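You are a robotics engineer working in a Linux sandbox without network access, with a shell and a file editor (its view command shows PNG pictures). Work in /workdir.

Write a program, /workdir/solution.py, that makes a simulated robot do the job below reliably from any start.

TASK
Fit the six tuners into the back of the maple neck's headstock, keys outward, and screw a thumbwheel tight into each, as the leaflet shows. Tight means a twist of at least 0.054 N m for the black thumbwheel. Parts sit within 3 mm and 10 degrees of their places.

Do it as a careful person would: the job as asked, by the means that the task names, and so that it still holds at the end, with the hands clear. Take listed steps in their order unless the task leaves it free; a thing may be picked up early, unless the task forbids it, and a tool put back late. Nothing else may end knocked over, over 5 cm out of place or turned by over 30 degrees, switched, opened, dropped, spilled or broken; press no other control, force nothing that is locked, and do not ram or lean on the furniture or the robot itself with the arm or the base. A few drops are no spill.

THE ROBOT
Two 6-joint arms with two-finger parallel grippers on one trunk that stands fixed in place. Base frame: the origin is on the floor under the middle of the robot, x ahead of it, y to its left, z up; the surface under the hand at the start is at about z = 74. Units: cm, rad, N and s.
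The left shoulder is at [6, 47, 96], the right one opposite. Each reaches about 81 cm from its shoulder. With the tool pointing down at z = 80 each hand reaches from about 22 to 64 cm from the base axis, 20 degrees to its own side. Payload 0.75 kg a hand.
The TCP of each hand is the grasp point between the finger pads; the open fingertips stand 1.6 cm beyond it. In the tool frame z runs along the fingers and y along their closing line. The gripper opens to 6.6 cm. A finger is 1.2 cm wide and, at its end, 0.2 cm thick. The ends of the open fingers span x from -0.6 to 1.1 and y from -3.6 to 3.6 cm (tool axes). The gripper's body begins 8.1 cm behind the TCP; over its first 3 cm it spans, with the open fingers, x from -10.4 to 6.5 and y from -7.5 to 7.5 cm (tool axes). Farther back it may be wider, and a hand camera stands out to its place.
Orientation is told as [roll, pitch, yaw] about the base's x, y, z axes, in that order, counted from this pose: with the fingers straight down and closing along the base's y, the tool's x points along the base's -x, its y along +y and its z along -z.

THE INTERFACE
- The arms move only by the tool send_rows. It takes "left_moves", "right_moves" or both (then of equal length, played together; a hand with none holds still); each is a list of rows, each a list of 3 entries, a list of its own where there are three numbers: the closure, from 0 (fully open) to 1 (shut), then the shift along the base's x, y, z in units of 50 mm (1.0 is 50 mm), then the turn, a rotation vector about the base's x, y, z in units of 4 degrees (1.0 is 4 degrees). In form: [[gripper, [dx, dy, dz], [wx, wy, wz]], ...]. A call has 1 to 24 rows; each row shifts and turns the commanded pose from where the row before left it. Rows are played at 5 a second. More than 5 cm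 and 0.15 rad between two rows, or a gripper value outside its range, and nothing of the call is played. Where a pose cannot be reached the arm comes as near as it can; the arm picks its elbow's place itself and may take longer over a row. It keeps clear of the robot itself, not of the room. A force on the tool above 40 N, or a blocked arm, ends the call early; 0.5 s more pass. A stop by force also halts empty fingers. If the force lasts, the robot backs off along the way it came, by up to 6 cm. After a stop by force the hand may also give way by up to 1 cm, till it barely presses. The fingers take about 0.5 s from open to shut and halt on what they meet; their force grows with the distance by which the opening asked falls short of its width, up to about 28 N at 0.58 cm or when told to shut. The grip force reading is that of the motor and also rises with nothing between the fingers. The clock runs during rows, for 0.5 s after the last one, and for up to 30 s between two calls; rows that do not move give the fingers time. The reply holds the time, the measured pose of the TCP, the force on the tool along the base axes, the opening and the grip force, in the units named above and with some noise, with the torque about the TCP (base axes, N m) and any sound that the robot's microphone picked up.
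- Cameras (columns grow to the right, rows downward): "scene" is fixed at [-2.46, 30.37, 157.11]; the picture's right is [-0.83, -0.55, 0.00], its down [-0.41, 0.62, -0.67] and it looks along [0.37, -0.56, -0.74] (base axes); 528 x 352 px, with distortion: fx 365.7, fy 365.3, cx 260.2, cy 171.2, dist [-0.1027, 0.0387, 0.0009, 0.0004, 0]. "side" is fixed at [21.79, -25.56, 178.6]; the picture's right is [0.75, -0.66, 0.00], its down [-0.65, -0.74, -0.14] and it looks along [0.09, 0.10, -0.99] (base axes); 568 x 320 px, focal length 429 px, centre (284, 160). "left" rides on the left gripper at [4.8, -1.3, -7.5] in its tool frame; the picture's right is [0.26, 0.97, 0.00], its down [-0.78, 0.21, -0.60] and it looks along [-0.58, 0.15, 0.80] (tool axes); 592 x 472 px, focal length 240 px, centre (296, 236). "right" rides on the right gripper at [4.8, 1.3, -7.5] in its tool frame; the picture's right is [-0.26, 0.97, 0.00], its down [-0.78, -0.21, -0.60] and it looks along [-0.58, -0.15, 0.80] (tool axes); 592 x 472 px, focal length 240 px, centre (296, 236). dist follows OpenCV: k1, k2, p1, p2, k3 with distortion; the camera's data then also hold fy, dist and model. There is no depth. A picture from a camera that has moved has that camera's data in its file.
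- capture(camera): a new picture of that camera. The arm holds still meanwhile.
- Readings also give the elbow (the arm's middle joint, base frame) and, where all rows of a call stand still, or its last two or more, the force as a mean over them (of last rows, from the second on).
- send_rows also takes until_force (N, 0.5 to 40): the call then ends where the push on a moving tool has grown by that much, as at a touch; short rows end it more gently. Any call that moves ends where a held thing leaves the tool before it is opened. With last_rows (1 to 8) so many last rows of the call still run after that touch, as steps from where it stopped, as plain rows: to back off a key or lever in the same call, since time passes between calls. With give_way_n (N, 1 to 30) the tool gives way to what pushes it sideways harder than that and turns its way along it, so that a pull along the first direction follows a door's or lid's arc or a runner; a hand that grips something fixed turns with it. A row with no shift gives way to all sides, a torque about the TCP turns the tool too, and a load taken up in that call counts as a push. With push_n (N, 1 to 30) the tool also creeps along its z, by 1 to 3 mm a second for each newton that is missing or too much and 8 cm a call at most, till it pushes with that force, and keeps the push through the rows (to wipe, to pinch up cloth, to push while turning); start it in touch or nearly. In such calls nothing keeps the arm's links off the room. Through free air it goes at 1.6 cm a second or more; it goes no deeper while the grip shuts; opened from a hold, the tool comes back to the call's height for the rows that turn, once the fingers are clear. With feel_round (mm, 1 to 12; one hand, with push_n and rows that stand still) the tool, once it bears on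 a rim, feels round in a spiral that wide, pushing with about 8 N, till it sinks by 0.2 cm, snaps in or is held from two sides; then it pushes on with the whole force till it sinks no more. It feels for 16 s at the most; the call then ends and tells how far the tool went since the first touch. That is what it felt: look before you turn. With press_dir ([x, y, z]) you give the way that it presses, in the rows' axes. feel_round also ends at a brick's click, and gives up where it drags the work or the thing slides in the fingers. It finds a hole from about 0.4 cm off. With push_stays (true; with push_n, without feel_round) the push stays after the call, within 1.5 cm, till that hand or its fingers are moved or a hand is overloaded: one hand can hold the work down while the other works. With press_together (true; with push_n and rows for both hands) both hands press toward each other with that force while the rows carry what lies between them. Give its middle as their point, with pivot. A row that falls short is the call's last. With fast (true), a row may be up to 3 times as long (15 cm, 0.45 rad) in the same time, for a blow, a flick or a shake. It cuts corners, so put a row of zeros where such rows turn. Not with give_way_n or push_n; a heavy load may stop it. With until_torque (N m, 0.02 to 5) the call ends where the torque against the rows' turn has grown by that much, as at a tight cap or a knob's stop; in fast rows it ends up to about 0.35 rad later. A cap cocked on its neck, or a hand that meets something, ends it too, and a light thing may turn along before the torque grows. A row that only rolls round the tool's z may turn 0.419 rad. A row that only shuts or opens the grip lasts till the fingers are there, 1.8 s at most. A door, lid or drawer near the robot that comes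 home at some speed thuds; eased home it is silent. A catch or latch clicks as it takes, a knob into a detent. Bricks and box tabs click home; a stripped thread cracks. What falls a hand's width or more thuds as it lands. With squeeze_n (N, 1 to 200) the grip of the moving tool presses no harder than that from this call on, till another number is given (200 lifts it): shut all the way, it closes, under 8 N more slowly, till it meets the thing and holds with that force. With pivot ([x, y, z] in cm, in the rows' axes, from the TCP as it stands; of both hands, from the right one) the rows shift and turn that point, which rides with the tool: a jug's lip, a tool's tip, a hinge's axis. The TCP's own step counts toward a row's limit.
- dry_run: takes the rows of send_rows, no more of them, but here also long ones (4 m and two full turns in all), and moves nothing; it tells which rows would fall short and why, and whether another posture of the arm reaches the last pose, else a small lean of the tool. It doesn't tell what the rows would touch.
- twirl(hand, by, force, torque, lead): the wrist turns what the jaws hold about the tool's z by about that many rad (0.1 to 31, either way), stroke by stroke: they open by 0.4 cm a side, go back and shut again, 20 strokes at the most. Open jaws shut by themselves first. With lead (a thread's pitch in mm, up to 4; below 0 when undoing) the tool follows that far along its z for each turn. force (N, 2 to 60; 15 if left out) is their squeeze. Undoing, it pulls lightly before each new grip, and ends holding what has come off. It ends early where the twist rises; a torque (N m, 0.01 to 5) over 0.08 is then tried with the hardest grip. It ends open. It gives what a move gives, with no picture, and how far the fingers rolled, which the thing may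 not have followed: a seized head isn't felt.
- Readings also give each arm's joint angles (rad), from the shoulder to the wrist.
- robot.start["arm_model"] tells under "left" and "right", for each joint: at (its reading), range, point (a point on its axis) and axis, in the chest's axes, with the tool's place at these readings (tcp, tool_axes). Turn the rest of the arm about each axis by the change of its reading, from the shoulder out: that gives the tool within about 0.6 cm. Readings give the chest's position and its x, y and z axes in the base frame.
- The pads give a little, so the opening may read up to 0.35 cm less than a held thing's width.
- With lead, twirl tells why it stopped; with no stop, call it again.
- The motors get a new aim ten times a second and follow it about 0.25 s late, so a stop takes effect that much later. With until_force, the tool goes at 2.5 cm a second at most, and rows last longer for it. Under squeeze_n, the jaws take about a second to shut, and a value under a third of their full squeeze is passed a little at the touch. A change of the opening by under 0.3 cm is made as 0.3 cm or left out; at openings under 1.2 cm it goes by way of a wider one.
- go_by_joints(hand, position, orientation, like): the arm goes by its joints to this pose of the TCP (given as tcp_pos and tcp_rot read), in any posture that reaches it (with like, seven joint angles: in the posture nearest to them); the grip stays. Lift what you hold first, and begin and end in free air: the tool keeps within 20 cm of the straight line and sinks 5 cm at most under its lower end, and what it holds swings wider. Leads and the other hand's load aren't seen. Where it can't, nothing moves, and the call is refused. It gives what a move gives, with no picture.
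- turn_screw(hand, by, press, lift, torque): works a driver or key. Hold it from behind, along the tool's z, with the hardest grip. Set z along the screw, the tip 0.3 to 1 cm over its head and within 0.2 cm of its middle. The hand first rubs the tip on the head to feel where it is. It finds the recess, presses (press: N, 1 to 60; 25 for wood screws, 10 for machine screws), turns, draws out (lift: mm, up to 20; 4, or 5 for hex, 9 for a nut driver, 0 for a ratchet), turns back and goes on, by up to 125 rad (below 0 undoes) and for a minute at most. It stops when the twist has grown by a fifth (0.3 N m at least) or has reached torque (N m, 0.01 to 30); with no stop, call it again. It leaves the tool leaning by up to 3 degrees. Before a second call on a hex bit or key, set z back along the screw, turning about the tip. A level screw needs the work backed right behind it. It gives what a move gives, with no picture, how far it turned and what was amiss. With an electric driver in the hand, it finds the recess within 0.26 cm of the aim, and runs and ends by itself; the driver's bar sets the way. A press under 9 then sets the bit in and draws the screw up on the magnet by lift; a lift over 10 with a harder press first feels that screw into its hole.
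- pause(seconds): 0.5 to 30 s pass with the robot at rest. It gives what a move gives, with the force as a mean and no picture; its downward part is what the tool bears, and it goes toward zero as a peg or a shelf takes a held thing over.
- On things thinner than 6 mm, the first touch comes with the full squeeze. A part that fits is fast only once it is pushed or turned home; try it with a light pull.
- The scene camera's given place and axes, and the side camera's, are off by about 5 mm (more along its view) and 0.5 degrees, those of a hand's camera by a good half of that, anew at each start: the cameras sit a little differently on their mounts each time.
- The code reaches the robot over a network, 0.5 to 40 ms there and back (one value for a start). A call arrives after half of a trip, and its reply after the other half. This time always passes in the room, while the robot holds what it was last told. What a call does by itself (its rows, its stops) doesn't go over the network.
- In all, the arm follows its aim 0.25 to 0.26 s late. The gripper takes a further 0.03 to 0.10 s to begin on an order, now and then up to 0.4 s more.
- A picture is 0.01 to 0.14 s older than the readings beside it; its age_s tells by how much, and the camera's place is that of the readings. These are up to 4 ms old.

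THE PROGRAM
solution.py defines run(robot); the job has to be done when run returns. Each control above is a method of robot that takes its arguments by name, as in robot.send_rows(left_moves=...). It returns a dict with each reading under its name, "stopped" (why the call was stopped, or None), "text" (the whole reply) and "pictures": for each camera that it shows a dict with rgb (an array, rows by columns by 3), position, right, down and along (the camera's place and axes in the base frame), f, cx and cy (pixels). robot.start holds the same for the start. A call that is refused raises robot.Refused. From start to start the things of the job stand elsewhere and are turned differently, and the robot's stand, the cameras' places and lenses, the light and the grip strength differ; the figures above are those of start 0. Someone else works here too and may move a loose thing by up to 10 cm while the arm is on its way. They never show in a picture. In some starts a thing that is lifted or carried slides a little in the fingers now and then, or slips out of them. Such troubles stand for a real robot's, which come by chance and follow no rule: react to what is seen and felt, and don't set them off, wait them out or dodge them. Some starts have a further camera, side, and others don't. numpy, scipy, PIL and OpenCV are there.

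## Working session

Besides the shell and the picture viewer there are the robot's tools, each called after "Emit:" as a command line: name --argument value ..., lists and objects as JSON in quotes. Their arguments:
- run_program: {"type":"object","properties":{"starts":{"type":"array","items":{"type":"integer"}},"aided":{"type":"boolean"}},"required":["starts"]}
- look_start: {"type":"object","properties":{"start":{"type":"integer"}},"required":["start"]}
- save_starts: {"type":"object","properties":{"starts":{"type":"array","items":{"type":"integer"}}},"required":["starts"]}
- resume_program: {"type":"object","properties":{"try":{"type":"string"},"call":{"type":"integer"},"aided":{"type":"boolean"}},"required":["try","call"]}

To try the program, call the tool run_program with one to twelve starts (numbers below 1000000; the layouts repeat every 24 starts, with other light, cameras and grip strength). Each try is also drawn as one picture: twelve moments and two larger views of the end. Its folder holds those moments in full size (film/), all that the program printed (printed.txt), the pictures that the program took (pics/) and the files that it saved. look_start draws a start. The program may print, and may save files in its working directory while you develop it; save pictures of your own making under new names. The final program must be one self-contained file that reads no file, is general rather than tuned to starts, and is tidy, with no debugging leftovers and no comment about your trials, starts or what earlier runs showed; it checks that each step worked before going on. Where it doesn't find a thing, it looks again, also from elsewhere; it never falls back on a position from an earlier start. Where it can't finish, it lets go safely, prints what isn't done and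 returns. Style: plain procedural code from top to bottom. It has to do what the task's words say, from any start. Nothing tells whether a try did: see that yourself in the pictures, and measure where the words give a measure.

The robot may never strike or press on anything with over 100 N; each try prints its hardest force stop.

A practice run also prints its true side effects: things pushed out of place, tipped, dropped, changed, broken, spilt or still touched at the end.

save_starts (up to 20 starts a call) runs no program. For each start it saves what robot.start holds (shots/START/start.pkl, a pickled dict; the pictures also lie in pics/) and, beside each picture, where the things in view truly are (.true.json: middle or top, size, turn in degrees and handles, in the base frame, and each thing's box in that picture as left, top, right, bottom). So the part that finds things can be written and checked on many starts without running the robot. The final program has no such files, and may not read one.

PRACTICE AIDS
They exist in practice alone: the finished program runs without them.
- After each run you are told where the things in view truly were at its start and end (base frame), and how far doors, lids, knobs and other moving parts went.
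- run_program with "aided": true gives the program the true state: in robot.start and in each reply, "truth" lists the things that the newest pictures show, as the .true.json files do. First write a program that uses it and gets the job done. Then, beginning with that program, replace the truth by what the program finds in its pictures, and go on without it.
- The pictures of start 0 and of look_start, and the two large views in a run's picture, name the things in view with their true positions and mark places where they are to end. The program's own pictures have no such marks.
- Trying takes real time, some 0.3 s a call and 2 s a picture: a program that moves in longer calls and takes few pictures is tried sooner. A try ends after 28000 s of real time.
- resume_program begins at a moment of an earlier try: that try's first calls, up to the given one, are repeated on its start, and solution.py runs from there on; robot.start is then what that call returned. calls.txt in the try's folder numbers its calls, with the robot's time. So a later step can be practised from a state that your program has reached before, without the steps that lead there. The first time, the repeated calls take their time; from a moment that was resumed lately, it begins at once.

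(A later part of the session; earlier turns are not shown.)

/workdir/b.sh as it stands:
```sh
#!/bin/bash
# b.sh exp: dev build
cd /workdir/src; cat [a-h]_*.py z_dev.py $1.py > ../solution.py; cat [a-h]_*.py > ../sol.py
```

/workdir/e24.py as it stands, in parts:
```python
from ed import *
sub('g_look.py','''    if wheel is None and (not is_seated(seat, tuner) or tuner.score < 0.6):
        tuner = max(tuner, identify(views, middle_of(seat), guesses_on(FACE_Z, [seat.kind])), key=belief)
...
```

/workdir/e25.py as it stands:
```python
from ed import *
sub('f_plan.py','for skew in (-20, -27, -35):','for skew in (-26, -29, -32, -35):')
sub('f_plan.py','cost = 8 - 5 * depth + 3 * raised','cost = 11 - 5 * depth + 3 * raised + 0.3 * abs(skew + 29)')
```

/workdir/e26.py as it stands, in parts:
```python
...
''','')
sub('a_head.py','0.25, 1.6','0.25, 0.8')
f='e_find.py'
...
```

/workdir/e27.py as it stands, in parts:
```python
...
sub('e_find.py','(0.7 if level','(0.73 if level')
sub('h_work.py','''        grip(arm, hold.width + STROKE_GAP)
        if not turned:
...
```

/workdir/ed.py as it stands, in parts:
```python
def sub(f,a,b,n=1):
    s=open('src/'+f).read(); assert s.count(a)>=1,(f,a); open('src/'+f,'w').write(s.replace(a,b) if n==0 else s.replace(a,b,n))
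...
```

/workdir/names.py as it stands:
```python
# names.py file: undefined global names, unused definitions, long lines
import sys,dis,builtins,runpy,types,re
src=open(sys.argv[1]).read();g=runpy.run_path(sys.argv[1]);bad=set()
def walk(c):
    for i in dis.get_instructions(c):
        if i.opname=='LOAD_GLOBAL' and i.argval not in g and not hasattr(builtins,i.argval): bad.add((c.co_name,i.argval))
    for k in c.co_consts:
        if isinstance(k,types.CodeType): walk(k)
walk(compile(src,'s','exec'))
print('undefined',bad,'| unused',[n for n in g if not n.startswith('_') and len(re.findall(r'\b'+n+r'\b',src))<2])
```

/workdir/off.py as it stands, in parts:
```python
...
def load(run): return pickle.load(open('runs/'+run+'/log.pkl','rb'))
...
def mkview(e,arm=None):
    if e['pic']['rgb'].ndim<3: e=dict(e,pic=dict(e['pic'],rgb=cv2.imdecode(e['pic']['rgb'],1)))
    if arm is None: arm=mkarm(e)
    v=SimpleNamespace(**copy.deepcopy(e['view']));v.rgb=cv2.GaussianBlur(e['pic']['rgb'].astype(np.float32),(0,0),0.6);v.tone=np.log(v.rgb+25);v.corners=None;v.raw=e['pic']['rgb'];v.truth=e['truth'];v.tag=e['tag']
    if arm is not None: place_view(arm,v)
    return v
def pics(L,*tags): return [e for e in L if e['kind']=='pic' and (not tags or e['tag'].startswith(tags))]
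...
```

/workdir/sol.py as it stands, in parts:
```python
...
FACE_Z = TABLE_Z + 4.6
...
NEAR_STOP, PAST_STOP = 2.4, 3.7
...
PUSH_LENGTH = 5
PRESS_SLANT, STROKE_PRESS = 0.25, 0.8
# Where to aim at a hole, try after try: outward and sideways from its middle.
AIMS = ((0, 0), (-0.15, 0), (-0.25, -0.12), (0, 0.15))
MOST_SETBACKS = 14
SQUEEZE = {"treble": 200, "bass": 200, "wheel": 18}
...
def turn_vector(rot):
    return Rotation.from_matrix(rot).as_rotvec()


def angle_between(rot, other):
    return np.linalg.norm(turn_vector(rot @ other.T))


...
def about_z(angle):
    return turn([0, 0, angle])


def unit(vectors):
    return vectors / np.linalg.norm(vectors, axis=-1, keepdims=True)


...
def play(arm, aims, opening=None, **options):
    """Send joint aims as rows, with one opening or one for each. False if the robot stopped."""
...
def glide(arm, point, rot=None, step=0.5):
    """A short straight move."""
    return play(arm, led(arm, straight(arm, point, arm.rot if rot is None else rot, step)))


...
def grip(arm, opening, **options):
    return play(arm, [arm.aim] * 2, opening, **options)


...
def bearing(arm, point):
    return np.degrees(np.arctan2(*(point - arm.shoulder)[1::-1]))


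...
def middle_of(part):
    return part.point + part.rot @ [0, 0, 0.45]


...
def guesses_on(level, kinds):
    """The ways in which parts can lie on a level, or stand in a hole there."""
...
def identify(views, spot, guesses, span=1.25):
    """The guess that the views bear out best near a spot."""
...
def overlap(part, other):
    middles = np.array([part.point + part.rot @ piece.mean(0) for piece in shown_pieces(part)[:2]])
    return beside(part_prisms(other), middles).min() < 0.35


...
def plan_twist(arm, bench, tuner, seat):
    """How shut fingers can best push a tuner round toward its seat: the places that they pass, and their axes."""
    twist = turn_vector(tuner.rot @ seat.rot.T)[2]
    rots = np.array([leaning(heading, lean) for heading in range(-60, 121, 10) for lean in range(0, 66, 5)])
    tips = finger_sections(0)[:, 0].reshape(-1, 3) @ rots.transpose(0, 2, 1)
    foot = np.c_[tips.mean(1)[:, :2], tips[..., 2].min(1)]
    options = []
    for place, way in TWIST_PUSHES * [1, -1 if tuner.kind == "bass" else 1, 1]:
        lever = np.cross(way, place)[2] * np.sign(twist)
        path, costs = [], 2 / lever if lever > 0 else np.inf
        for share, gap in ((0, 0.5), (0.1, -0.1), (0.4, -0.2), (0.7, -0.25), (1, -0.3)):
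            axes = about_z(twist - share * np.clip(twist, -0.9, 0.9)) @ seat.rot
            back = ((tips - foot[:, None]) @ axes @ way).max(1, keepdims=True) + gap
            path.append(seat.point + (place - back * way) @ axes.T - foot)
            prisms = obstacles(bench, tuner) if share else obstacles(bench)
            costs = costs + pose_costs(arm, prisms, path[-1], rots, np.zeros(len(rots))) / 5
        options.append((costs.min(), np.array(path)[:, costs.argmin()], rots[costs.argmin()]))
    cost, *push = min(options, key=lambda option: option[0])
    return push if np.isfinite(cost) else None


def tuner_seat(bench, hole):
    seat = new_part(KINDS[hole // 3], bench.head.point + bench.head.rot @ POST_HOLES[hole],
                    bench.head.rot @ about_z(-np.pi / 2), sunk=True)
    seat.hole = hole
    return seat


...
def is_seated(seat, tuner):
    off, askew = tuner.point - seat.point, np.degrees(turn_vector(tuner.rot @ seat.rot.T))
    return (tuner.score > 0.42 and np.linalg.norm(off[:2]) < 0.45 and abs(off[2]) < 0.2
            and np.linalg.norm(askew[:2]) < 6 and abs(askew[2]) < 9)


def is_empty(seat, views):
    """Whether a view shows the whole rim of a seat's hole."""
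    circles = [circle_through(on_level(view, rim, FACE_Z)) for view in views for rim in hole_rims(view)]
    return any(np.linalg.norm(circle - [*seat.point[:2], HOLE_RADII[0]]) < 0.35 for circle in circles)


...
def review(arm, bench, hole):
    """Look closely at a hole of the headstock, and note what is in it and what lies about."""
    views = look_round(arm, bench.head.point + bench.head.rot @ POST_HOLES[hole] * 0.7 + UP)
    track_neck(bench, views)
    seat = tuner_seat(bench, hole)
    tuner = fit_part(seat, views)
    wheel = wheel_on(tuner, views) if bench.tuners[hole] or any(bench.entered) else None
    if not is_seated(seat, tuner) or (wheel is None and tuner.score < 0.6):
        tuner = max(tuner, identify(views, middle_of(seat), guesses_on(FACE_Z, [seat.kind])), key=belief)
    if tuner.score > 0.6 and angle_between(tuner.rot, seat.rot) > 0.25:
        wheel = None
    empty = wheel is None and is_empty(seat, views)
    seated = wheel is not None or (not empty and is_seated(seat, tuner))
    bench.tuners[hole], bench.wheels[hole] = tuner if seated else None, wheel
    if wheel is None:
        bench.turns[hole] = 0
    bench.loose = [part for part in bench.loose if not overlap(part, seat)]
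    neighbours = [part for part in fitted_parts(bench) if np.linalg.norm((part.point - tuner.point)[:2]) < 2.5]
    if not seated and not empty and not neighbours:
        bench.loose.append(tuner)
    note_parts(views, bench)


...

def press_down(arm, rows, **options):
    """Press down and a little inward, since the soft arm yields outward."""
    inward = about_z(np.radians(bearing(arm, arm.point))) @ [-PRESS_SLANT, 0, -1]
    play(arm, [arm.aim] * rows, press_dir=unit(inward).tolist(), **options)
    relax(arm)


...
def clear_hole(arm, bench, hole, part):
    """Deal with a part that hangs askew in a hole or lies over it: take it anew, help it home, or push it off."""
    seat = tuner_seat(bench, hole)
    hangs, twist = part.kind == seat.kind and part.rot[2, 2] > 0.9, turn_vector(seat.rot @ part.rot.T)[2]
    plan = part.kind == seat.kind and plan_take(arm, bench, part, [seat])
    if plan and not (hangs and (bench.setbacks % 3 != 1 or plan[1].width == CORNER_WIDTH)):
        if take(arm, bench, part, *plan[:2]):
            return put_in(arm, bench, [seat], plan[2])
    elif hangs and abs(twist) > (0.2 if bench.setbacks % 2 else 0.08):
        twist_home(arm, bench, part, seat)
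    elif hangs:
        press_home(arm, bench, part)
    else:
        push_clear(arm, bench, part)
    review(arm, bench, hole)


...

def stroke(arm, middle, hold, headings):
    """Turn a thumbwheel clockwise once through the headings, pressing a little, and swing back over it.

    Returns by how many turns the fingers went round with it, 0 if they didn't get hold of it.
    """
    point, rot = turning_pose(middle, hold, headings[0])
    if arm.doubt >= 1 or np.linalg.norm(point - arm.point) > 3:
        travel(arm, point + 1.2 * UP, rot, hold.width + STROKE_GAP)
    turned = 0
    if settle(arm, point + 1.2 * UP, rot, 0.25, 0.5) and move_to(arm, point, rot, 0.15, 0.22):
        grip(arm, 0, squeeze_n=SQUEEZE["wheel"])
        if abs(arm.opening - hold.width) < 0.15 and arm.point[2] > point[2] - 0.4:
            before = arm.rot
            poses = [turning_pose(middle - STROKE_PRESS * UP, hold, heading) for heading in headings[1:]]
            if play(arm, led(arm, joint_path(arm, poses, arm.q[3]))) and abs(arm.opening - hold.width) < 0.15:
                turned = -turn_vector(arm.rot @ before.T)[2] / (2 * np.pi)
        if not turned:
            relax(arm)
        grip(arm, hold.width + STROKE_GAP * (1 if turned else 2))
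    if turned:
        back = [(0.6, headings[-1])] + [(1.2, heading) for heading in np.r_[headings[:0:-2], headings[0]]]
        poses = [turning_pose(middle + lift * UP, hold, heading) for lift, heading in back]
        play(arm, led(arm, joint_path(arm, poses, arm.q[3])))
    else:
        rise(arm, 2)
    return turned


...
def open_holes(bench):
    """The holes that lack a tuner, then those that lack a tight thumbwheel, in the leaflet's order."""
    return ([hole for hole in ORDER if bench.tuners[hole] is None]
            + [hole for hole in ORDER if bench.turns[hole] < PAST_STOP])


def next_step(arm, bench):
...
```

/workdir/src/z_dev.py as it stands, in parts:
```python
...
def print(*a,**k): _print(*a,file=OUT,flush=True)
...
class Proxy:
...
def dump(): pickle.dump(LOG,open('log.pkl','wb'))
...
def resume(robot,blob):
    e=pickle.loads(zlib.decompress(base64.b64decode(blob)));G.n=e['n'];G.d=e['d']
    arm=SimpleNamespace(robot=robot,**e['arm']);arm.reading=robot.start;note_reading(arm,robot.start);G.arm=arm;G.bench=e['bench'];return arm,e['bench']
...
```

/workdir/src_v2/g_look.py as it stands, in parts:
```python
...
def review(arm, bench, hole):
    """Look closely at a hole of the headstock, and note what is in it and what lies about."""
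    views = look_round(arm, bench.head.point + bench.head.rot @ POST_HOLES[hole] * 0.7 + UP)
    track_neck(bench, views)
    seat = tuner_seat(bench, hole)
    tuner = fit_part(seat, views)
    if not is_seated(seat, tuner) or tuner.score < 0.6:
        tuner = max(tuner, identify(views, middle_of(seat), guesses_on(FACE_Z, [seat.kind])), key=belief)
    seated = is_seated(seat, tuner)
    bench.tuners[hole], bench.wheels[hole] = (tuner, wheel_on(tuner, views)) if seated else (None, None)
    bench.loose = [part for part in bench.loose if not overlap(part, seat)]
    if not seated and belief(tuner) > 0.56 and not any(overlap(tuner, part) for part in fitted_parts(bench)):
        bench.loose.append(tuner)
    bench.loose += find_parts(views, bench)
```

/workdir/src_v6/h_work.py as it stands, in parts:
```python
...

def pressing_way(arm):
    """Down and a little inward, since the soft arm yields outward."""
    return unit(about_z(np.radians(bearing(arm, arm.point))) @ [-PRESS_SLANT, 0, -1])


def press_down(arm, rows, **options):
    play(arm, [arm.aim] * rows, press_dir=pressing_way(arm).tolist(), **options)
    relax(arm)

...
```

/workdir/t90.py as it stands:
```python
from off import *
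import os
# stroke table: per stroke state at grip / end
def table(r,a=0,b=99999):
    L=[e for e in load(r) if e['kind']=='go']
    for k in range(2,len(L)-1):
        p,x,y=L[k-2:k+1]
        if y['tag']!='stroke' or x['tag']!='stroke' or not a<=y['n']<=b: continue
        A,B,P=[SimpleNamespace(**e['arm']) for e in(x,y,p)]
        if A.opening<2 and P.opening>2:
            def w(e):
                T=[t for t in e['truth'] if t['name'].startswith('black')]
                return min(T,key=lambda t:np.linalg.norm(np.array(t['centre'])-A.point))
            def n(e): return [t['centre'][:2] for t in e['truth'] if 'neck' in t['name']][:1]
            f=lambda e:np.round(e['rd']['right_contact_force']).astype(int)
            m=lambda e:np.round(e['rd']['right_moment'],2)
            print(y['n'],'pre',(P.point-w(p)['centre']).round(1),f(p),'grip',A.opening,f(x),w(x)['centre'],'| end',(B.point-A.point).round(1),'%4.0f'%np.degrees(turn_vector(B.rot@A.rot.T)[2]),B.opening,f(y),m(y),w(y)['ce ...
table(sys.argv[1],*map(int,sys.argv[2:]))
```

```bash
cd /workdir; cat > e28.py <<'E'
from ed import *
sub('g_look.py','''    if not is_seated(seat, tuner) or (wheel is None and tuner.score < 0.6):
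        tuner = max(tuner, identify(views, middle_of(seat), guesses_on(FACE_Z, [seat.kind])), key=belief)
    if tuner.score > 0.6 and angle_between(tuner.rot, seat.rot) > 0.25:
        wheel = None
''','''    if not is_seated(seat, tuner) or tuner.score < 0.6:
        other = tuner_astray(seat, views, wheel is None)
        if other.score > tuner.score and (wheel is None or abs(twist_from(seat, other)) > 0.2):
            tuner, wheel = other, None
''')
sub('g_look.py','''def is_empty(''','''def twist_from(seat, tuner):
    return turn_vector(tuner.rot @ seat.rot.T)[2]


def tuner_astray(seat, views, may_lie):
    """The best fit of a tuner that hangs in a seat's hole, turned any way, or lies over it."""
    guesses = guesses_on(FACE_Z, [seat.kind])
    hung = identify(views, middle_of(seat), [guess for guess in guesses if guess.sunk], 0.25)
    other = identify(views, middle_of(seat), guesses) if may_lie else hung
    return other if other.score > hung.score + 0.08 else hung


def is_empty(''')
sub('f_plan.py','''    twist = turn_vector(tuner.rot @ seat.rot.T)[2]
''','''    twist = twist_from(seat, tuner)
''')
sub('h_work.py','''    hangs, twist = part.kind == seat.kind and part.rot[2, 2] > 0.9, turn_vector(seat.rot @ part.rot.T)[2]
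''','''    hangs = part.kind == seat.kind and part.rot[2, 2] > 0.9
''')
sub('h_work.py','''abs(twist) > (0.2 if''','''abs(twist_from(seat, part)) > (0.2 if''')
sub('h_work.py','''def press_down(arm, rows, **options):
    """Press down and a little inward, since the soft arm yields outward."""
    inward = about_z(np.radians(bearing(arm, arm.point))) @ [-PRESS_SLANT, 0, -1]
    play(arm, [arm.aim] * rows, press_dir=unit(inward).tolist(), **options)
''','''def pressing_way(arm):
    """Down and a little inward, since the soft arm yields outward."""
    return unit(about_z(np.radians(bearing(arm, arm.point))) @ [-PRESS_SLANT, 0, -1])


def press_down(arm, rows, **options):
    play(arm, [arm.aim] * rows, press_dir=pressing_way(arm).tolist(), **options)
''')
sub('h_work.py','''        grip(arm, 0, squeeze_n=SQUEEZE["wheel"])
        if abs(arm.opening - hold.width) < 0.15 and arm.point[2] > point[2] - 0.4:
            before = arm.rot
''','''        if grip_wheel(arm, hold) and arm.point[2] > point[2] - 0.4:
            before = arm.rot
''')
sub('h_work.py','''def stroke(arm''','''def grip_wheel(arm, hold):
    """Grip a thumbwheel in its tuner. If that lifts them, press the tuner's pin back into its hole."""
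    level = arm.point[2]
    grip(arm, 0, squeeze_n=SQUEEZE["wheel"])
    if abs(arm.opening - hold.width) < 0.15 and arm.point[2] > level + 0.1:
        glide(arm, arm.point + SEATING_PRESS * pressing_way(arm), step=1)
    return abs(arm.opening - hold.width) < 0.15 and arm.point[2] < level + 0.22


def stroke(arm''')
sub('a_head.py','''PRESS_SLANT, STROKE_PRESS = 0.25, 0.8
''','''# The soft arm presses when it is aimed beyond what it touches: how far, and how much inward.
STROKE_PRESS, SEATING_PRESS, PRESS_SLANT = 0.8, 1.6, 0.25
''')
sub('a_head.py','MOST_SETBACKS = 14','MOST_SETBACKS = 25')
E
python3 e28.py; ./b.sh x3; python3 names.py sol.py
cat > t98.py <<'E'
from off import *
import os,multiprocessing as mp
sol.note_parts=lambda *a:0
def job(r):
    L=load(r);P=pics(L,'review');out=[]
    M=[e for e in L if e['kind']=='mark']
    if not M: return out
    d=M[0]['d'];lines=open(f'runs/{r}/out.txt').readlines()
    for k in range(0,len(P)-2,3):
        E=P[k:k+3];b=copy.deepcopy(E[-1]['bench'])
        ln=[l for l in lines if l.startswith(f"[{E[-1]['n']} ") and 'review:' in l]
        if not ln or E[2]['n']-E[0]['n']>8: continue
        hole=int(ln[0].split('review: ')[1][0]);was='None' not in ln[0]
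        if was and float(ln[0].split(' s0')[1][:3])>.62: continue
        V=[mkview(e) for e in E];sol.look_round=lambda *a:V
        review(None,b,hole);seat=tuner_seat(b,hole)
        T=[t for t in E[-1]['truth'] if t['name'].startswith(seat.kind)]
        def origin(t): return np.array(t['centre'])+d-about_z(np.radians(t['yaw']))@[-.4,1.45*(1 if hole<3 else -1),-.6]
        t=min(T,key=lambda t:np.linalg.norm(origin(t)-seat.point)) if T else dict(centre=[0,0,0],yaw=0,tilt=0)
        there=np.linalg.norm(origin(t)-seat.point)<2
        good=there and t['centre'][2]<78.15 and abs(t['yaw']+90)<10
        now=b.tuners[hole] is not None
        lo=[p for p in b.loose if overlap(p,seat)]
        if not(good and now and was) and (there or now or lo): out.append(f"{r} {E[-1]['n']} h{hole} true{'GOOD' if good else 'bad'} was {was} now {now} wheel {b.wheels[hole] is not None} | "+(f"z{t['centre'][2]} y{t['yaw']} t{t['tilt']}" if there else 'away')+''.join(f" | loose z{p.point[2]:.1f} y{np.degrees(np.arctan2(p.rot[1,0],p.rot[0,0])):.0f} t{np.degrees(np.arccos(p.rot[2,2])):.0f} s{p.score:.2f}" for p in lo))
    return out
R=[r for r in sorted(os.listdir('runs')) if r[:3] in sys.argv[1:] and os.path.exists(f'runs/{r}/log.pkl')]
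with mp.Pool(2) as p: print(*sum(p.map(job,R),[]),sep='\n')
E
OMP_NUM_THREADS=1 timeout 570 python3 t98.py 047 045 040 037
```

```text
undefined set() | unused ['run']
040_start149 77 h2 truebad was False now False wheel False | z78.4 y-73.0 t9 | loose z79.0 y-74 t19 s0.54
040_start149 154 h2 truebad was False now False wheel False | z78.3 y-76.0 t9 | loose z79.1 y-71 t17 s0.57
040_start151 128 h1 truebad was False now False wheel False | z78.4 y-70.0 t8 | loose z78.9 y-71 t16 s0.48
040_start151 145 h1 truebad was False now False wheel False | z78.4 y-55.0 t9 | loose z78.6 y-52 t5 s0.51
040_start151 161 h1 truebad was False now False wheel False | z78.3 y-43.0 t9 | loose z79.0 y-39 t14 s0.52
040_start151 174 h1 truebad was False now False wheel False | z78.5 y-42.0 t10 | loose z79.5 y-39 t4 s0.50
040_start151 187 h1 truebad was False now False wheel False | z78.5 y-42.0 t10 | loose z79.5 y-41 t4 s0.46
040_start151 202 h1 truebad was False now False wheel False | z78.5 y-42.0 t10 | loose z78.6 y-41 t3 s0.48
040_start151 215 h1 truebad was False now False wheel False | z78.5 y-42.0 t10 | loose z79.5 y-42 t5 s0.48
040_start151 228 h1 truebad was False now False wheel False | z78.5 y-42.0 t10 | loose z79.5 y-41 t5 s0.47
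040_start153 783 h0 truebad was False now False wheel False | z78.4 y16.0 t9 | loose z78.8 y16 t8 s0.78
040_start153 801 h0 truebad was False now False wheel False | z78.4 y16.0 t10 | loose z78.8 y16 t9 s0.79
040_start153 818 h0 truebad was False now False wheel False | z78.4 y16.0 t10 | loose z78.8 y16 t9 s0.79
040_start153 835 h0 truebad was False now False wheel False | z78.4 y16.0 t10 | loose z78.8 y17 t9 s0.79
040_start153 853 h0 truebad was False now False wheel False | z78.4 y16.0 t10 | loose z78.8 y16 t8 s0.76
040_start153 870 h0 truebad was False now False wheel False | z78.4 y16.0 t10 | loose z78.8 y16 t8 s0.78
040_start153 887 h0 truebad was False now False wheel False | z78.4 y16.0 t10 | loose z78.8 y16 t8 s0.79
040_start153 905 h0 truebad was False now False wheel False | z78.4 y16.0 t10 | loose z78.8 y16 t8 s0.77
045_start178 1555 h4 truebad was False now False wheel False | z78.3 y-135.0 t10 | loose z78.8 y-134 t3 s0.72
045_start178 1660 h4 truebad was False now False wheel False | z78.3 y-129.0 t10 | loose z78.8 y-128 t3 s0.70
045_start178 1729 h4 truebad was False now False wheel False | z78.3 y-121.0 t10 | loose z78.8 y-120 t5 s0.74
045_start178 1772 h4 truebad was False now False wheel False | z78.4 y-108.0 t9 | loose z78.9 y-108 t6 s0.70
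045_start180 957 h5 truebad was False now False wheel False | z78.6 y-147.0 t19 | loose z78.6 y-149 t2 s0.55
045_start182 139 h1 trueGOOD was False now False wheel False | z78.0 y-88.0 t0 | loose z78.4 y-88 t1 s0.54
045_start182 1172 h5 truebad was False now False wheel False | z78.3 y-135.0 t10 | loose z78.7 y-132 t4 s0.66
045_start183 1531 h3 truebad was False now False wheel False | z78.3 y-121.0 t10 | loose z78.8 y-120 t5 s0.76
047_start190 429 h2 truebad was True now False wheel False | z78.4 y-126.0 t9 | loose z78.8 y-125 t7 s0.55
047_start190 489 h2 truebad was True now False wheel False | z78.7 y-174.0 t12 | loose z79.3 y-169 t6 s0.60
047_start190 517 h2 truebad was False now False wheel False | z78.6 y-170.0 t11 | loose z79.3 y-164 t3 s0.57
047_start190 529 h2 truebad was False now False wheel False | z78.5 y-141.0 t8 | loose z78.7 y-133 t4 s0.50
047_start190 597 h2 truebad was True now False wheel False | z78.5 y-127.0 t10 | loose z79.7 y-129 t3 s0.54
047_start190 657 h2 truebad was True now False wheel False | z78.7 y-171.0 t10 | loose z79.3 y-167 t5 s0.62
047_start190 676 h2 truebad was False now False wheel False | z78.6 y-170.0 t11 | loose z78.6 y166 t3 s0.47
047_start192 912 h5 truebad was False now False wheel False | z78.4 y-129.0 t9 | loose z78.8 y-129 t7 s0.73
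047_start194 84 h2 truebad was False now False wheel False | z78.3 y-103.0 t9 | loose z78.6 y-103 t6 s0.54
047_start194 96 h2 truebad was False now False wheel False | z78.4 y-100.0 t9 | loose z78.5 y-97 t9 s0.53
047_start194 102 h2 truebad was False now False wheel False | z78.4 y-100.0 t9 | loose z78.6 y-101 t8 s0.50
```

```bash
cd /workdir; cat > e29.py <<'E'
from ed import *
sub('g_look.py','''abs(off[2]) < 0.2
''','''-0.35 < off[2] < 0.2
''')
E
python3 e29.py; cat > src/x16.py <<'E'
def run(robot):
    robot=Proxy(robot)
    try:
        arm,bench=resume(robot,BLOB);hole=open_holes(bench)[0];review(arm,bench,hole)
        for _ in range(14):
            next_step(arm,bench);bench.setbacks+=1
            if bench.turns[hole]>=PAST_STOP: break
    finally: dump()
E
cat >> src/z_dev.py <<'E'
_gw=grip_wheel
def grip_wheel(arm,hold):
    z=arm.point[2];n=G.n;r=_gw(arm,hold)
    if G.n>n+1 or not r: print(f"     w[{G.n}] grip_wheel {r} dz {arm.point[2]-z:.2f} open {arm.opening}")
    return r
E
./b.sh x3; python3 names.py sol.py; python3 rs.py 047_start190 429 x16
```

```text
undefined set() | unused ['run']
```

Emit:
resume_program --try "047_start190" --call 429 --aided true

```text
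start 190: the program ran to its end; ended at 1313 s after 274 calls; force stops 2, the hardest at 40 N; side effects: none; picture: runs/048_start190/film.png
truly, at the start (base frame, cm): treble side tuner middle [40.2, 3.5, 76.6], turned -102.0 degrees; treble side tuner middle [39.1, -1.9, 76.6], turned -102.0 degrees; treble side tuner middle [37.9, -7.2, 76.6], turned -102.0 degrees; bass side tuner middle [33.0, 5.1, 76.6], turned -102.0 degrees; bass side tuner middle [31.9, -0.3, 76.6], turned -102.0 degrees; bass side tuner middle [30.7, -5.7, 76.6], turned -102.0 degrees; black thumbwheel middle [30.0, -31.0, 74.8], turned 178.0 degrees; black thumbwheel middle [30.1, -35.0, 74.8], turned 159.0 degrees; black thumbwheel middle [41.4, -48.1, 74.8], turned 12.0 degrees; black thumbwheel middle [46.0, -36.9, 74.8], turned -41.0 degrees; black thumbwheel middle [46.8, -46.7, 74.8], turned -110.0 degrees; black thumbwheel middle [28.2, -22.7, 74.8], turned -44.0 degrees; tuner block middle [35.4, -1.3, 75.6], turned -102.0 degrees; thumbwheel block middle [38.3, -27.0, 74.8], turned -90.0 degrees; maple guitar neck middle [54.3, -29.2, 77.6], turned -90.0 degrees; red tape gun middle [45.7, 19.4, 76.9], turned 2.0 degrees
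truly, at the end (base frame, cm): treble side tuner middle [58.4, -3.3, 78.0], turned -91.0 degrees; treble side tuner middle [58.4, 0.7, 78.0], turned -94.0 degrees; treble side tuner middle [58.4, -7.3, 78.0], turned -91.0 degrees; bass side tuner middle [50.0, -3.3, 78.0], turned -89.0 degrees; bass side tuner middle [50.0, 0.7, 78.0], turned -88.0 degrees; bass side tuner middle [50.0, -7.3, 78.0], turned -89.0 degrees; black thumbwheel middle [30.0, -31.0, 74.8], turned 178.0 degrees; black thumbwheel middle [30.1, -35.0, 74.8], turned 159.0 degrees; black thumbwheel middle [41.4, -48.1, 74.8], turned 12.0 degrees; black thumbwheel middle [56.9, 0.3, 80.0], turned -63.0 degrees; black thumbwheel middle [46.8, -46.7, 74.8], turned -110.0 degrees; black thumbwheel middle [28.2, -22.7, 74.8], turned -44.0 degrees; tuner block middle [35.3, -1.5, 75.6], turned -102.0 degrees; red tape gun middle [45.7, 19.4, 76.9], turned 2.0 degrees; tuner leaflet middle [72.6, -22.9, 87.3], turned -96.0 degrees; maple guitar neck middle [54.2, -27.9, 77.6], turned -90.0 degrees
truly, parts that move: brown carton right bottom flap turns from 90 (shut) to 0 (open) degrees: -0 at the start, -0 to -0 on the way, -0 at the end; brown carton back bottom flap turns from 90 (shut) to 0 (open) degrees: 0 at the start, 0 to 0 on the way, 0 at the end
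```

```bash
cd /workdir; cut -c1-190 runs/048_start190/out.txt | grep -v "plan_strokes\|^        w"; python3 t90.py 048_start190 | cut -c1-175
```

```text
[435 828s c3] review: 2 head[53.97 -4.24] true[array([53.99, -4.32])] n=6 None
[435 828s c0] plan_twist: [57.89613523139715, -1.6830540430426604, 79.73670459485636] [58.36  0.08 79.74] h40 l40 s0
[470 872s c0] move_to: FAILED off[ 0.4  -0.43  0.14]
[471 873s c0] twist_home: t*[56.72 -0.29 78.79] y-125 t6 s0.55 |true[-0.1   0.6   0.06] y-118 t8 h40 l41 s-0
[479 883s c2] review: 2 head[53.89 -3.99] true[array([53.89, -4.02])] n=6 None
[479 883s c3] next_step: MARK 110111 turns[0 0 0 0 0 0]
[479 883s c0] plan_twist: [57.91306345882053, -1.3061010418207057, 79.73670459485636] [58.28  0.34 79.74] h40 l40 s0
[512 922s c0] twist_home: t*[56.57  0.1  78.78] y-119 t8 s0.58 |true[-0.01  0.42  0.03] y-122 t8 h40 l40 s0
[518 930s c2] review: 2 head[53.89 -3.99] true[array([53.89, -3.42])] n=6 None
[518 930s c3] next_step: MARK 110111 turns[0 0 0 0 0 0]
[518 930s c0] plan_twist: [57.90307498193738, -1.2538398414037855, 79.73670459485636] [58.25  0.39 79.74] h30 l40 s0
[546 965s c0] twist_home: t*[56.42  0.4  79.58] y-117 t6 s0.56 |true[ 0.16  0.99 -0.83] y-92 t0 h30 l40 s-0
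[554 975s c3] review: 2 head[53.88 -3.41] true[array([53.89, -3.42])] n=5 t*[56.54  0.65 78.6 ] y-92 t1 s0.58 |true[-0.02  0.07 -0.03] y-92 t0
[554 975s c4] next_step: MARK 112111 turns[0 0 0 0 0 0]
     w[558] grip_wheel True dz -0.07 open 1.8
     w[575] grip_wheel True dz 0.02 open 1.8
     w[633] grip_wheel True dz -0.06 open 1.76
[643 1180s c1] review: 2 head[53.88 -3.41] true[array([53.89, -3.42])] n=5 t*[56.61  0.65 78.6 ] y-94 t1 s0.59 |true[-0.    0.01 -0.02] y-94 t0
[643 1180s c2] next_step: MARK 112111 turns[0.  0.  2.5 0.  0.  0. ]
!! 658 stroke 1217.1 ['stopped in row 14 (right hand): the force on the tool passed its limit at 40 N (the readings are from after the stop); the commanded pose is now the measured one']
[661 1220s c0] stroke: FAILED
[667 1229s c1] review: 2 head[54.   -3.36] true[array([53.99, -3.42])] n=5 t*[56.74  0.67 78.56] y-92 t2 s0.60 |true[-0.02 -0.04  0.01] y-93 t0
[667 1229s c1] next_step: MARK 112111 turns[0.  0.  2.9 0.  0.  0. ]
     w[671] grip_wheel True dz -0.08 open 1.8
[703 1313s c1] review: 2 head[53.87 -3.44] true[array([53.89, -3.42])] n=5 t*[56.56  0.59 78.61] y-93 t1 s0.61 |true[ 0.05  0.07 -0.03] y-94 t0
[703 1313s c2] next_step: MARK 113111 turns[0.  0.  3.9 0.  0.  0. ]
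558 pre [-0.3  0.1  0.4] [-11  -8  -1] grip 1.8 [4 2 0] [57.0, 0.3, 80.1] | end [-0.   0.1 -0.2]   -0 1.8 [16 12  5] [-0.04  0.36  0.24] [56.9, 0.4, 80.0] 0 yaw -60.0 -60.0 [[
564 pre [-0.3  0.3  0.5] [14 10  0] grip 1.76 [8 6 0] [56.8, 0.3, 80.0] | end [ 0.3  0.1 -0.1]  -70 1.76 [6 7 0] [-0.07  0.05  0.1 ] [56.9, 0.4, 80.0] 1 yaw -63.0 -65.0 [[54.2
569 pre [-0.4  0.2  0.4] [-1 -1 -1] grip 1.8 [-1 -1  0] [56.9, 0.4, 80.0] | end [0.  0.1 0.1]  -70 1.8 [-12 -16   4] [ 0.14 -0.01  0.36] [56.9, 0.4, 80.1] 1 yaw -62.0 -65.0 [[
575 pre [-0.5  0.2  0.4] [-5 -3 -2] grip 1.76 [-8 -5  1] [56.9, 0.4, 80.1] | end [ 0.2  0.1 -0.3]   -1 1.8 [5 3 5] [0.22 0.23 0.11] [57.0, 0.4, 80.0] 0 yaw -63.0 -62.0 [[54.2,
581 pre [-0.3  0.3  0.6] [-6 -4  0] grip 1.76 [-7 -4 -1] [56.9, 0.4, 80.0] | end [ 0.3 -0.  -0.2]  -70 1.76 [6 8 1] [-0.19  0.13 -0.07] [56.8, 0.4, 80.0] 0 yaw -63.0 -65.0 [[5
587 pre [-0.3  0.3  0.5] [-6 -3 -2] grip 1.76 [14  8  0] [56.9, 0.3, 80.1] | end [ 0.3  0.1 -0.1]  -70 1.76 [ -7 -14   1] [ 0.21 -0.21  0.38] [56.8, 0.4, 80.0] 0 yaw -62.0 -65
594 pre [-0.4  0.3  0.5] [-2 -2 -1] grip 1.76 [-6 -3  0] [56.8, 0.4, 80.1] | end [ 0.4  0.  -0.2]  -70 1.76 [-1 -4  0] [ 0.14 -0.18  0.32] [56.9, 0.4, 80.0] 0 yaw -63.0 -65.0 
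602 pre [-0.4  0.2  0.4] [-4 -5 -1] grip 1.76 [ 5  4 -1] [56.9, 0.4, 80.1] | end [ 0.2  0.  -0.1]  -70 1.76 [ 8 10  0] [-0.16  0.14 -0.03] [56.8, 0.4, 80.0] 1 yaw -63.0 -65.0 
607 pre [-0.4  0.2  0.5] [-7 -5 -1] grip 1.8 [0 1 0] [56.9, 0.3, 80.1] | end [ 0.1 -0.  -0.1]  -70 1.76 [-12 -22   0] [ 0.12 -0.3   0.29] [56.8, 0.4, 80.1] 1 yaw -60.0 -65.0 [
613 pre [-0.5  0.3  0.4] [ 0 -1 -2] grip 1.8 [-13 -10   0] [56.8, 0.3, 80.1] | end [ 0.4  0.2 -0.1]  -70 1.76 [5 2 0] [ 0.17 -0.05  0.37] [56.9, 0.4, 80.0] 0 yaw -63.0 -65.0 [
620 pre [-0.4  0.3  0.7] [-4 -2 -2] grip 1.76 [9 6 0] [56.9, 0.4, 80.1] | end [ 0.3  0.1 -0.3]  -70 1.76 [ -7 -13   2] [ 0.14 -0.21  0.4 ] [56.9, 0.4, 80.0] 0 yaw -63.0 -65.0 
626 pre [-0.5  0.3  0.4] [-5 -4 -2] grip 1.8 [-10  -7   0] [56.9, 0.3, 80.1] | end [ 0.3  0.2 -0.1]  -70 1.76 [4 4 2] [-0.24  0.15 -0.09] [56.9, 0.4, 80.0] 0 yaw -63.0 -65.0 [
633 pre [-0.4  0.3  0.7] [-12  -8  -2] grip 1.76 [13 10  0] [56.9, 0.4, 80.0] | end [ 0.1  0.2 -0.4]   -0 1.76 [0 1 5] [ 0.25  0.01 -0.06] [57.0, 0.4, 80.0] 0 yaw -62.0 -62.0 
647 pre [-0.2  0.3  0.6] [3 1 0] grip 1.76 [4 2 0] [56.9, 0.4, 80.0] | end [ 0.2  0.  -0.2]  -70 1.76 [ -6 -11   1] [ 0.07 -0.02  0.23] [56.9, 0.4, 80.0] 0 yaw -62.0 -65.0 [[5
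652 pre [-0.2  0.3  0.5] [13 11 -2] grip 1.76 [7 6 0] [57.0, 0.3, 80.0] | end [ 0.2  0.  -0. ]  -70 1.76 [-11 -19   1] [ 0.19 -0.3   0.3 ] [56.9, 0.4, 80.1] 0 yaw -60.0 -65.0 
658 pre [-0.3  0.2  0.4] [-17 -12   2] grip 1.8 [-5 -4  2] [57.0, 0.4, 80.4] | end [-0.1  0.  -0.3]  -49 1.8 [2 6 5] [-0.35  0.21 -0.14] [57.0, 0.5, 80.1] 2 yaw -60.0 -63.0 [[
671 pre [-0.3  0.2  0.5] [ 0  0 -2] grip 1.8 [-12  -7   0] [57.0, 0.3, 80.0] | end [ 0.   0.1 -0.2]   -0 1.8 [10  8  4] [0.07 0.17 0.08] [57.0, 0.4, 80.0] 0 yaw -61.0 -61.0 [[
678 pre [-0.1  0.3  0.7] [13  8 -1] grip 1.76 [-8 -6  1] [57.0, 0.4, 80.0] | end [ 0.3  0.1 -0.2]  -70 1.76 [12 17  2] [-0.2   0.17 -0.11] [57.0, 0.4, 80.0] 0 yaw -61.0 -65.0 
683 pre [-0.2  0.3  0.4] [-3 -1 -2] grip 1.8 [-5 -4  0] [57.1, 0.4, 80.1] | end [0.3 0.  0. ]  -70 1.76 [ -8 -17   1] [ 0.1  -0.22  0.28] [56.9, 0.4, 80.0] 0 yaw -61.0 -65.0 [
688 pre [-0.1  0.3  0.5] [-5 -3 -1] grip 1.8 [-14  -9   0] [57.0, 0.3, 80.1] | end [ 0.3  0.  -0.2]  -70 1.76 [-10 -18   2] [ 0.28 -0.09  0.31] [56.9, 0.4, 80.0] 0 yaw -58.0 -
695 pre [-0.3  0.3  0.4] [-7 -5  0] grip 1.8 [6 3 0] [56.9, 0.4, 80.0] | end [ 0.5  0.1 -0. ]  -70 1.76 [-2 -7  0] [0.21 0.05 0.32] [56.9, 0.4, 80.0] 0 yaw -63.0 -65.0 [[54.2,
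```

```bash
cd /workdir; ./b.sh x3; python3 names.py sol.py; cp -r src src_v8
```

```text
undefined set() | unused ['run']
```

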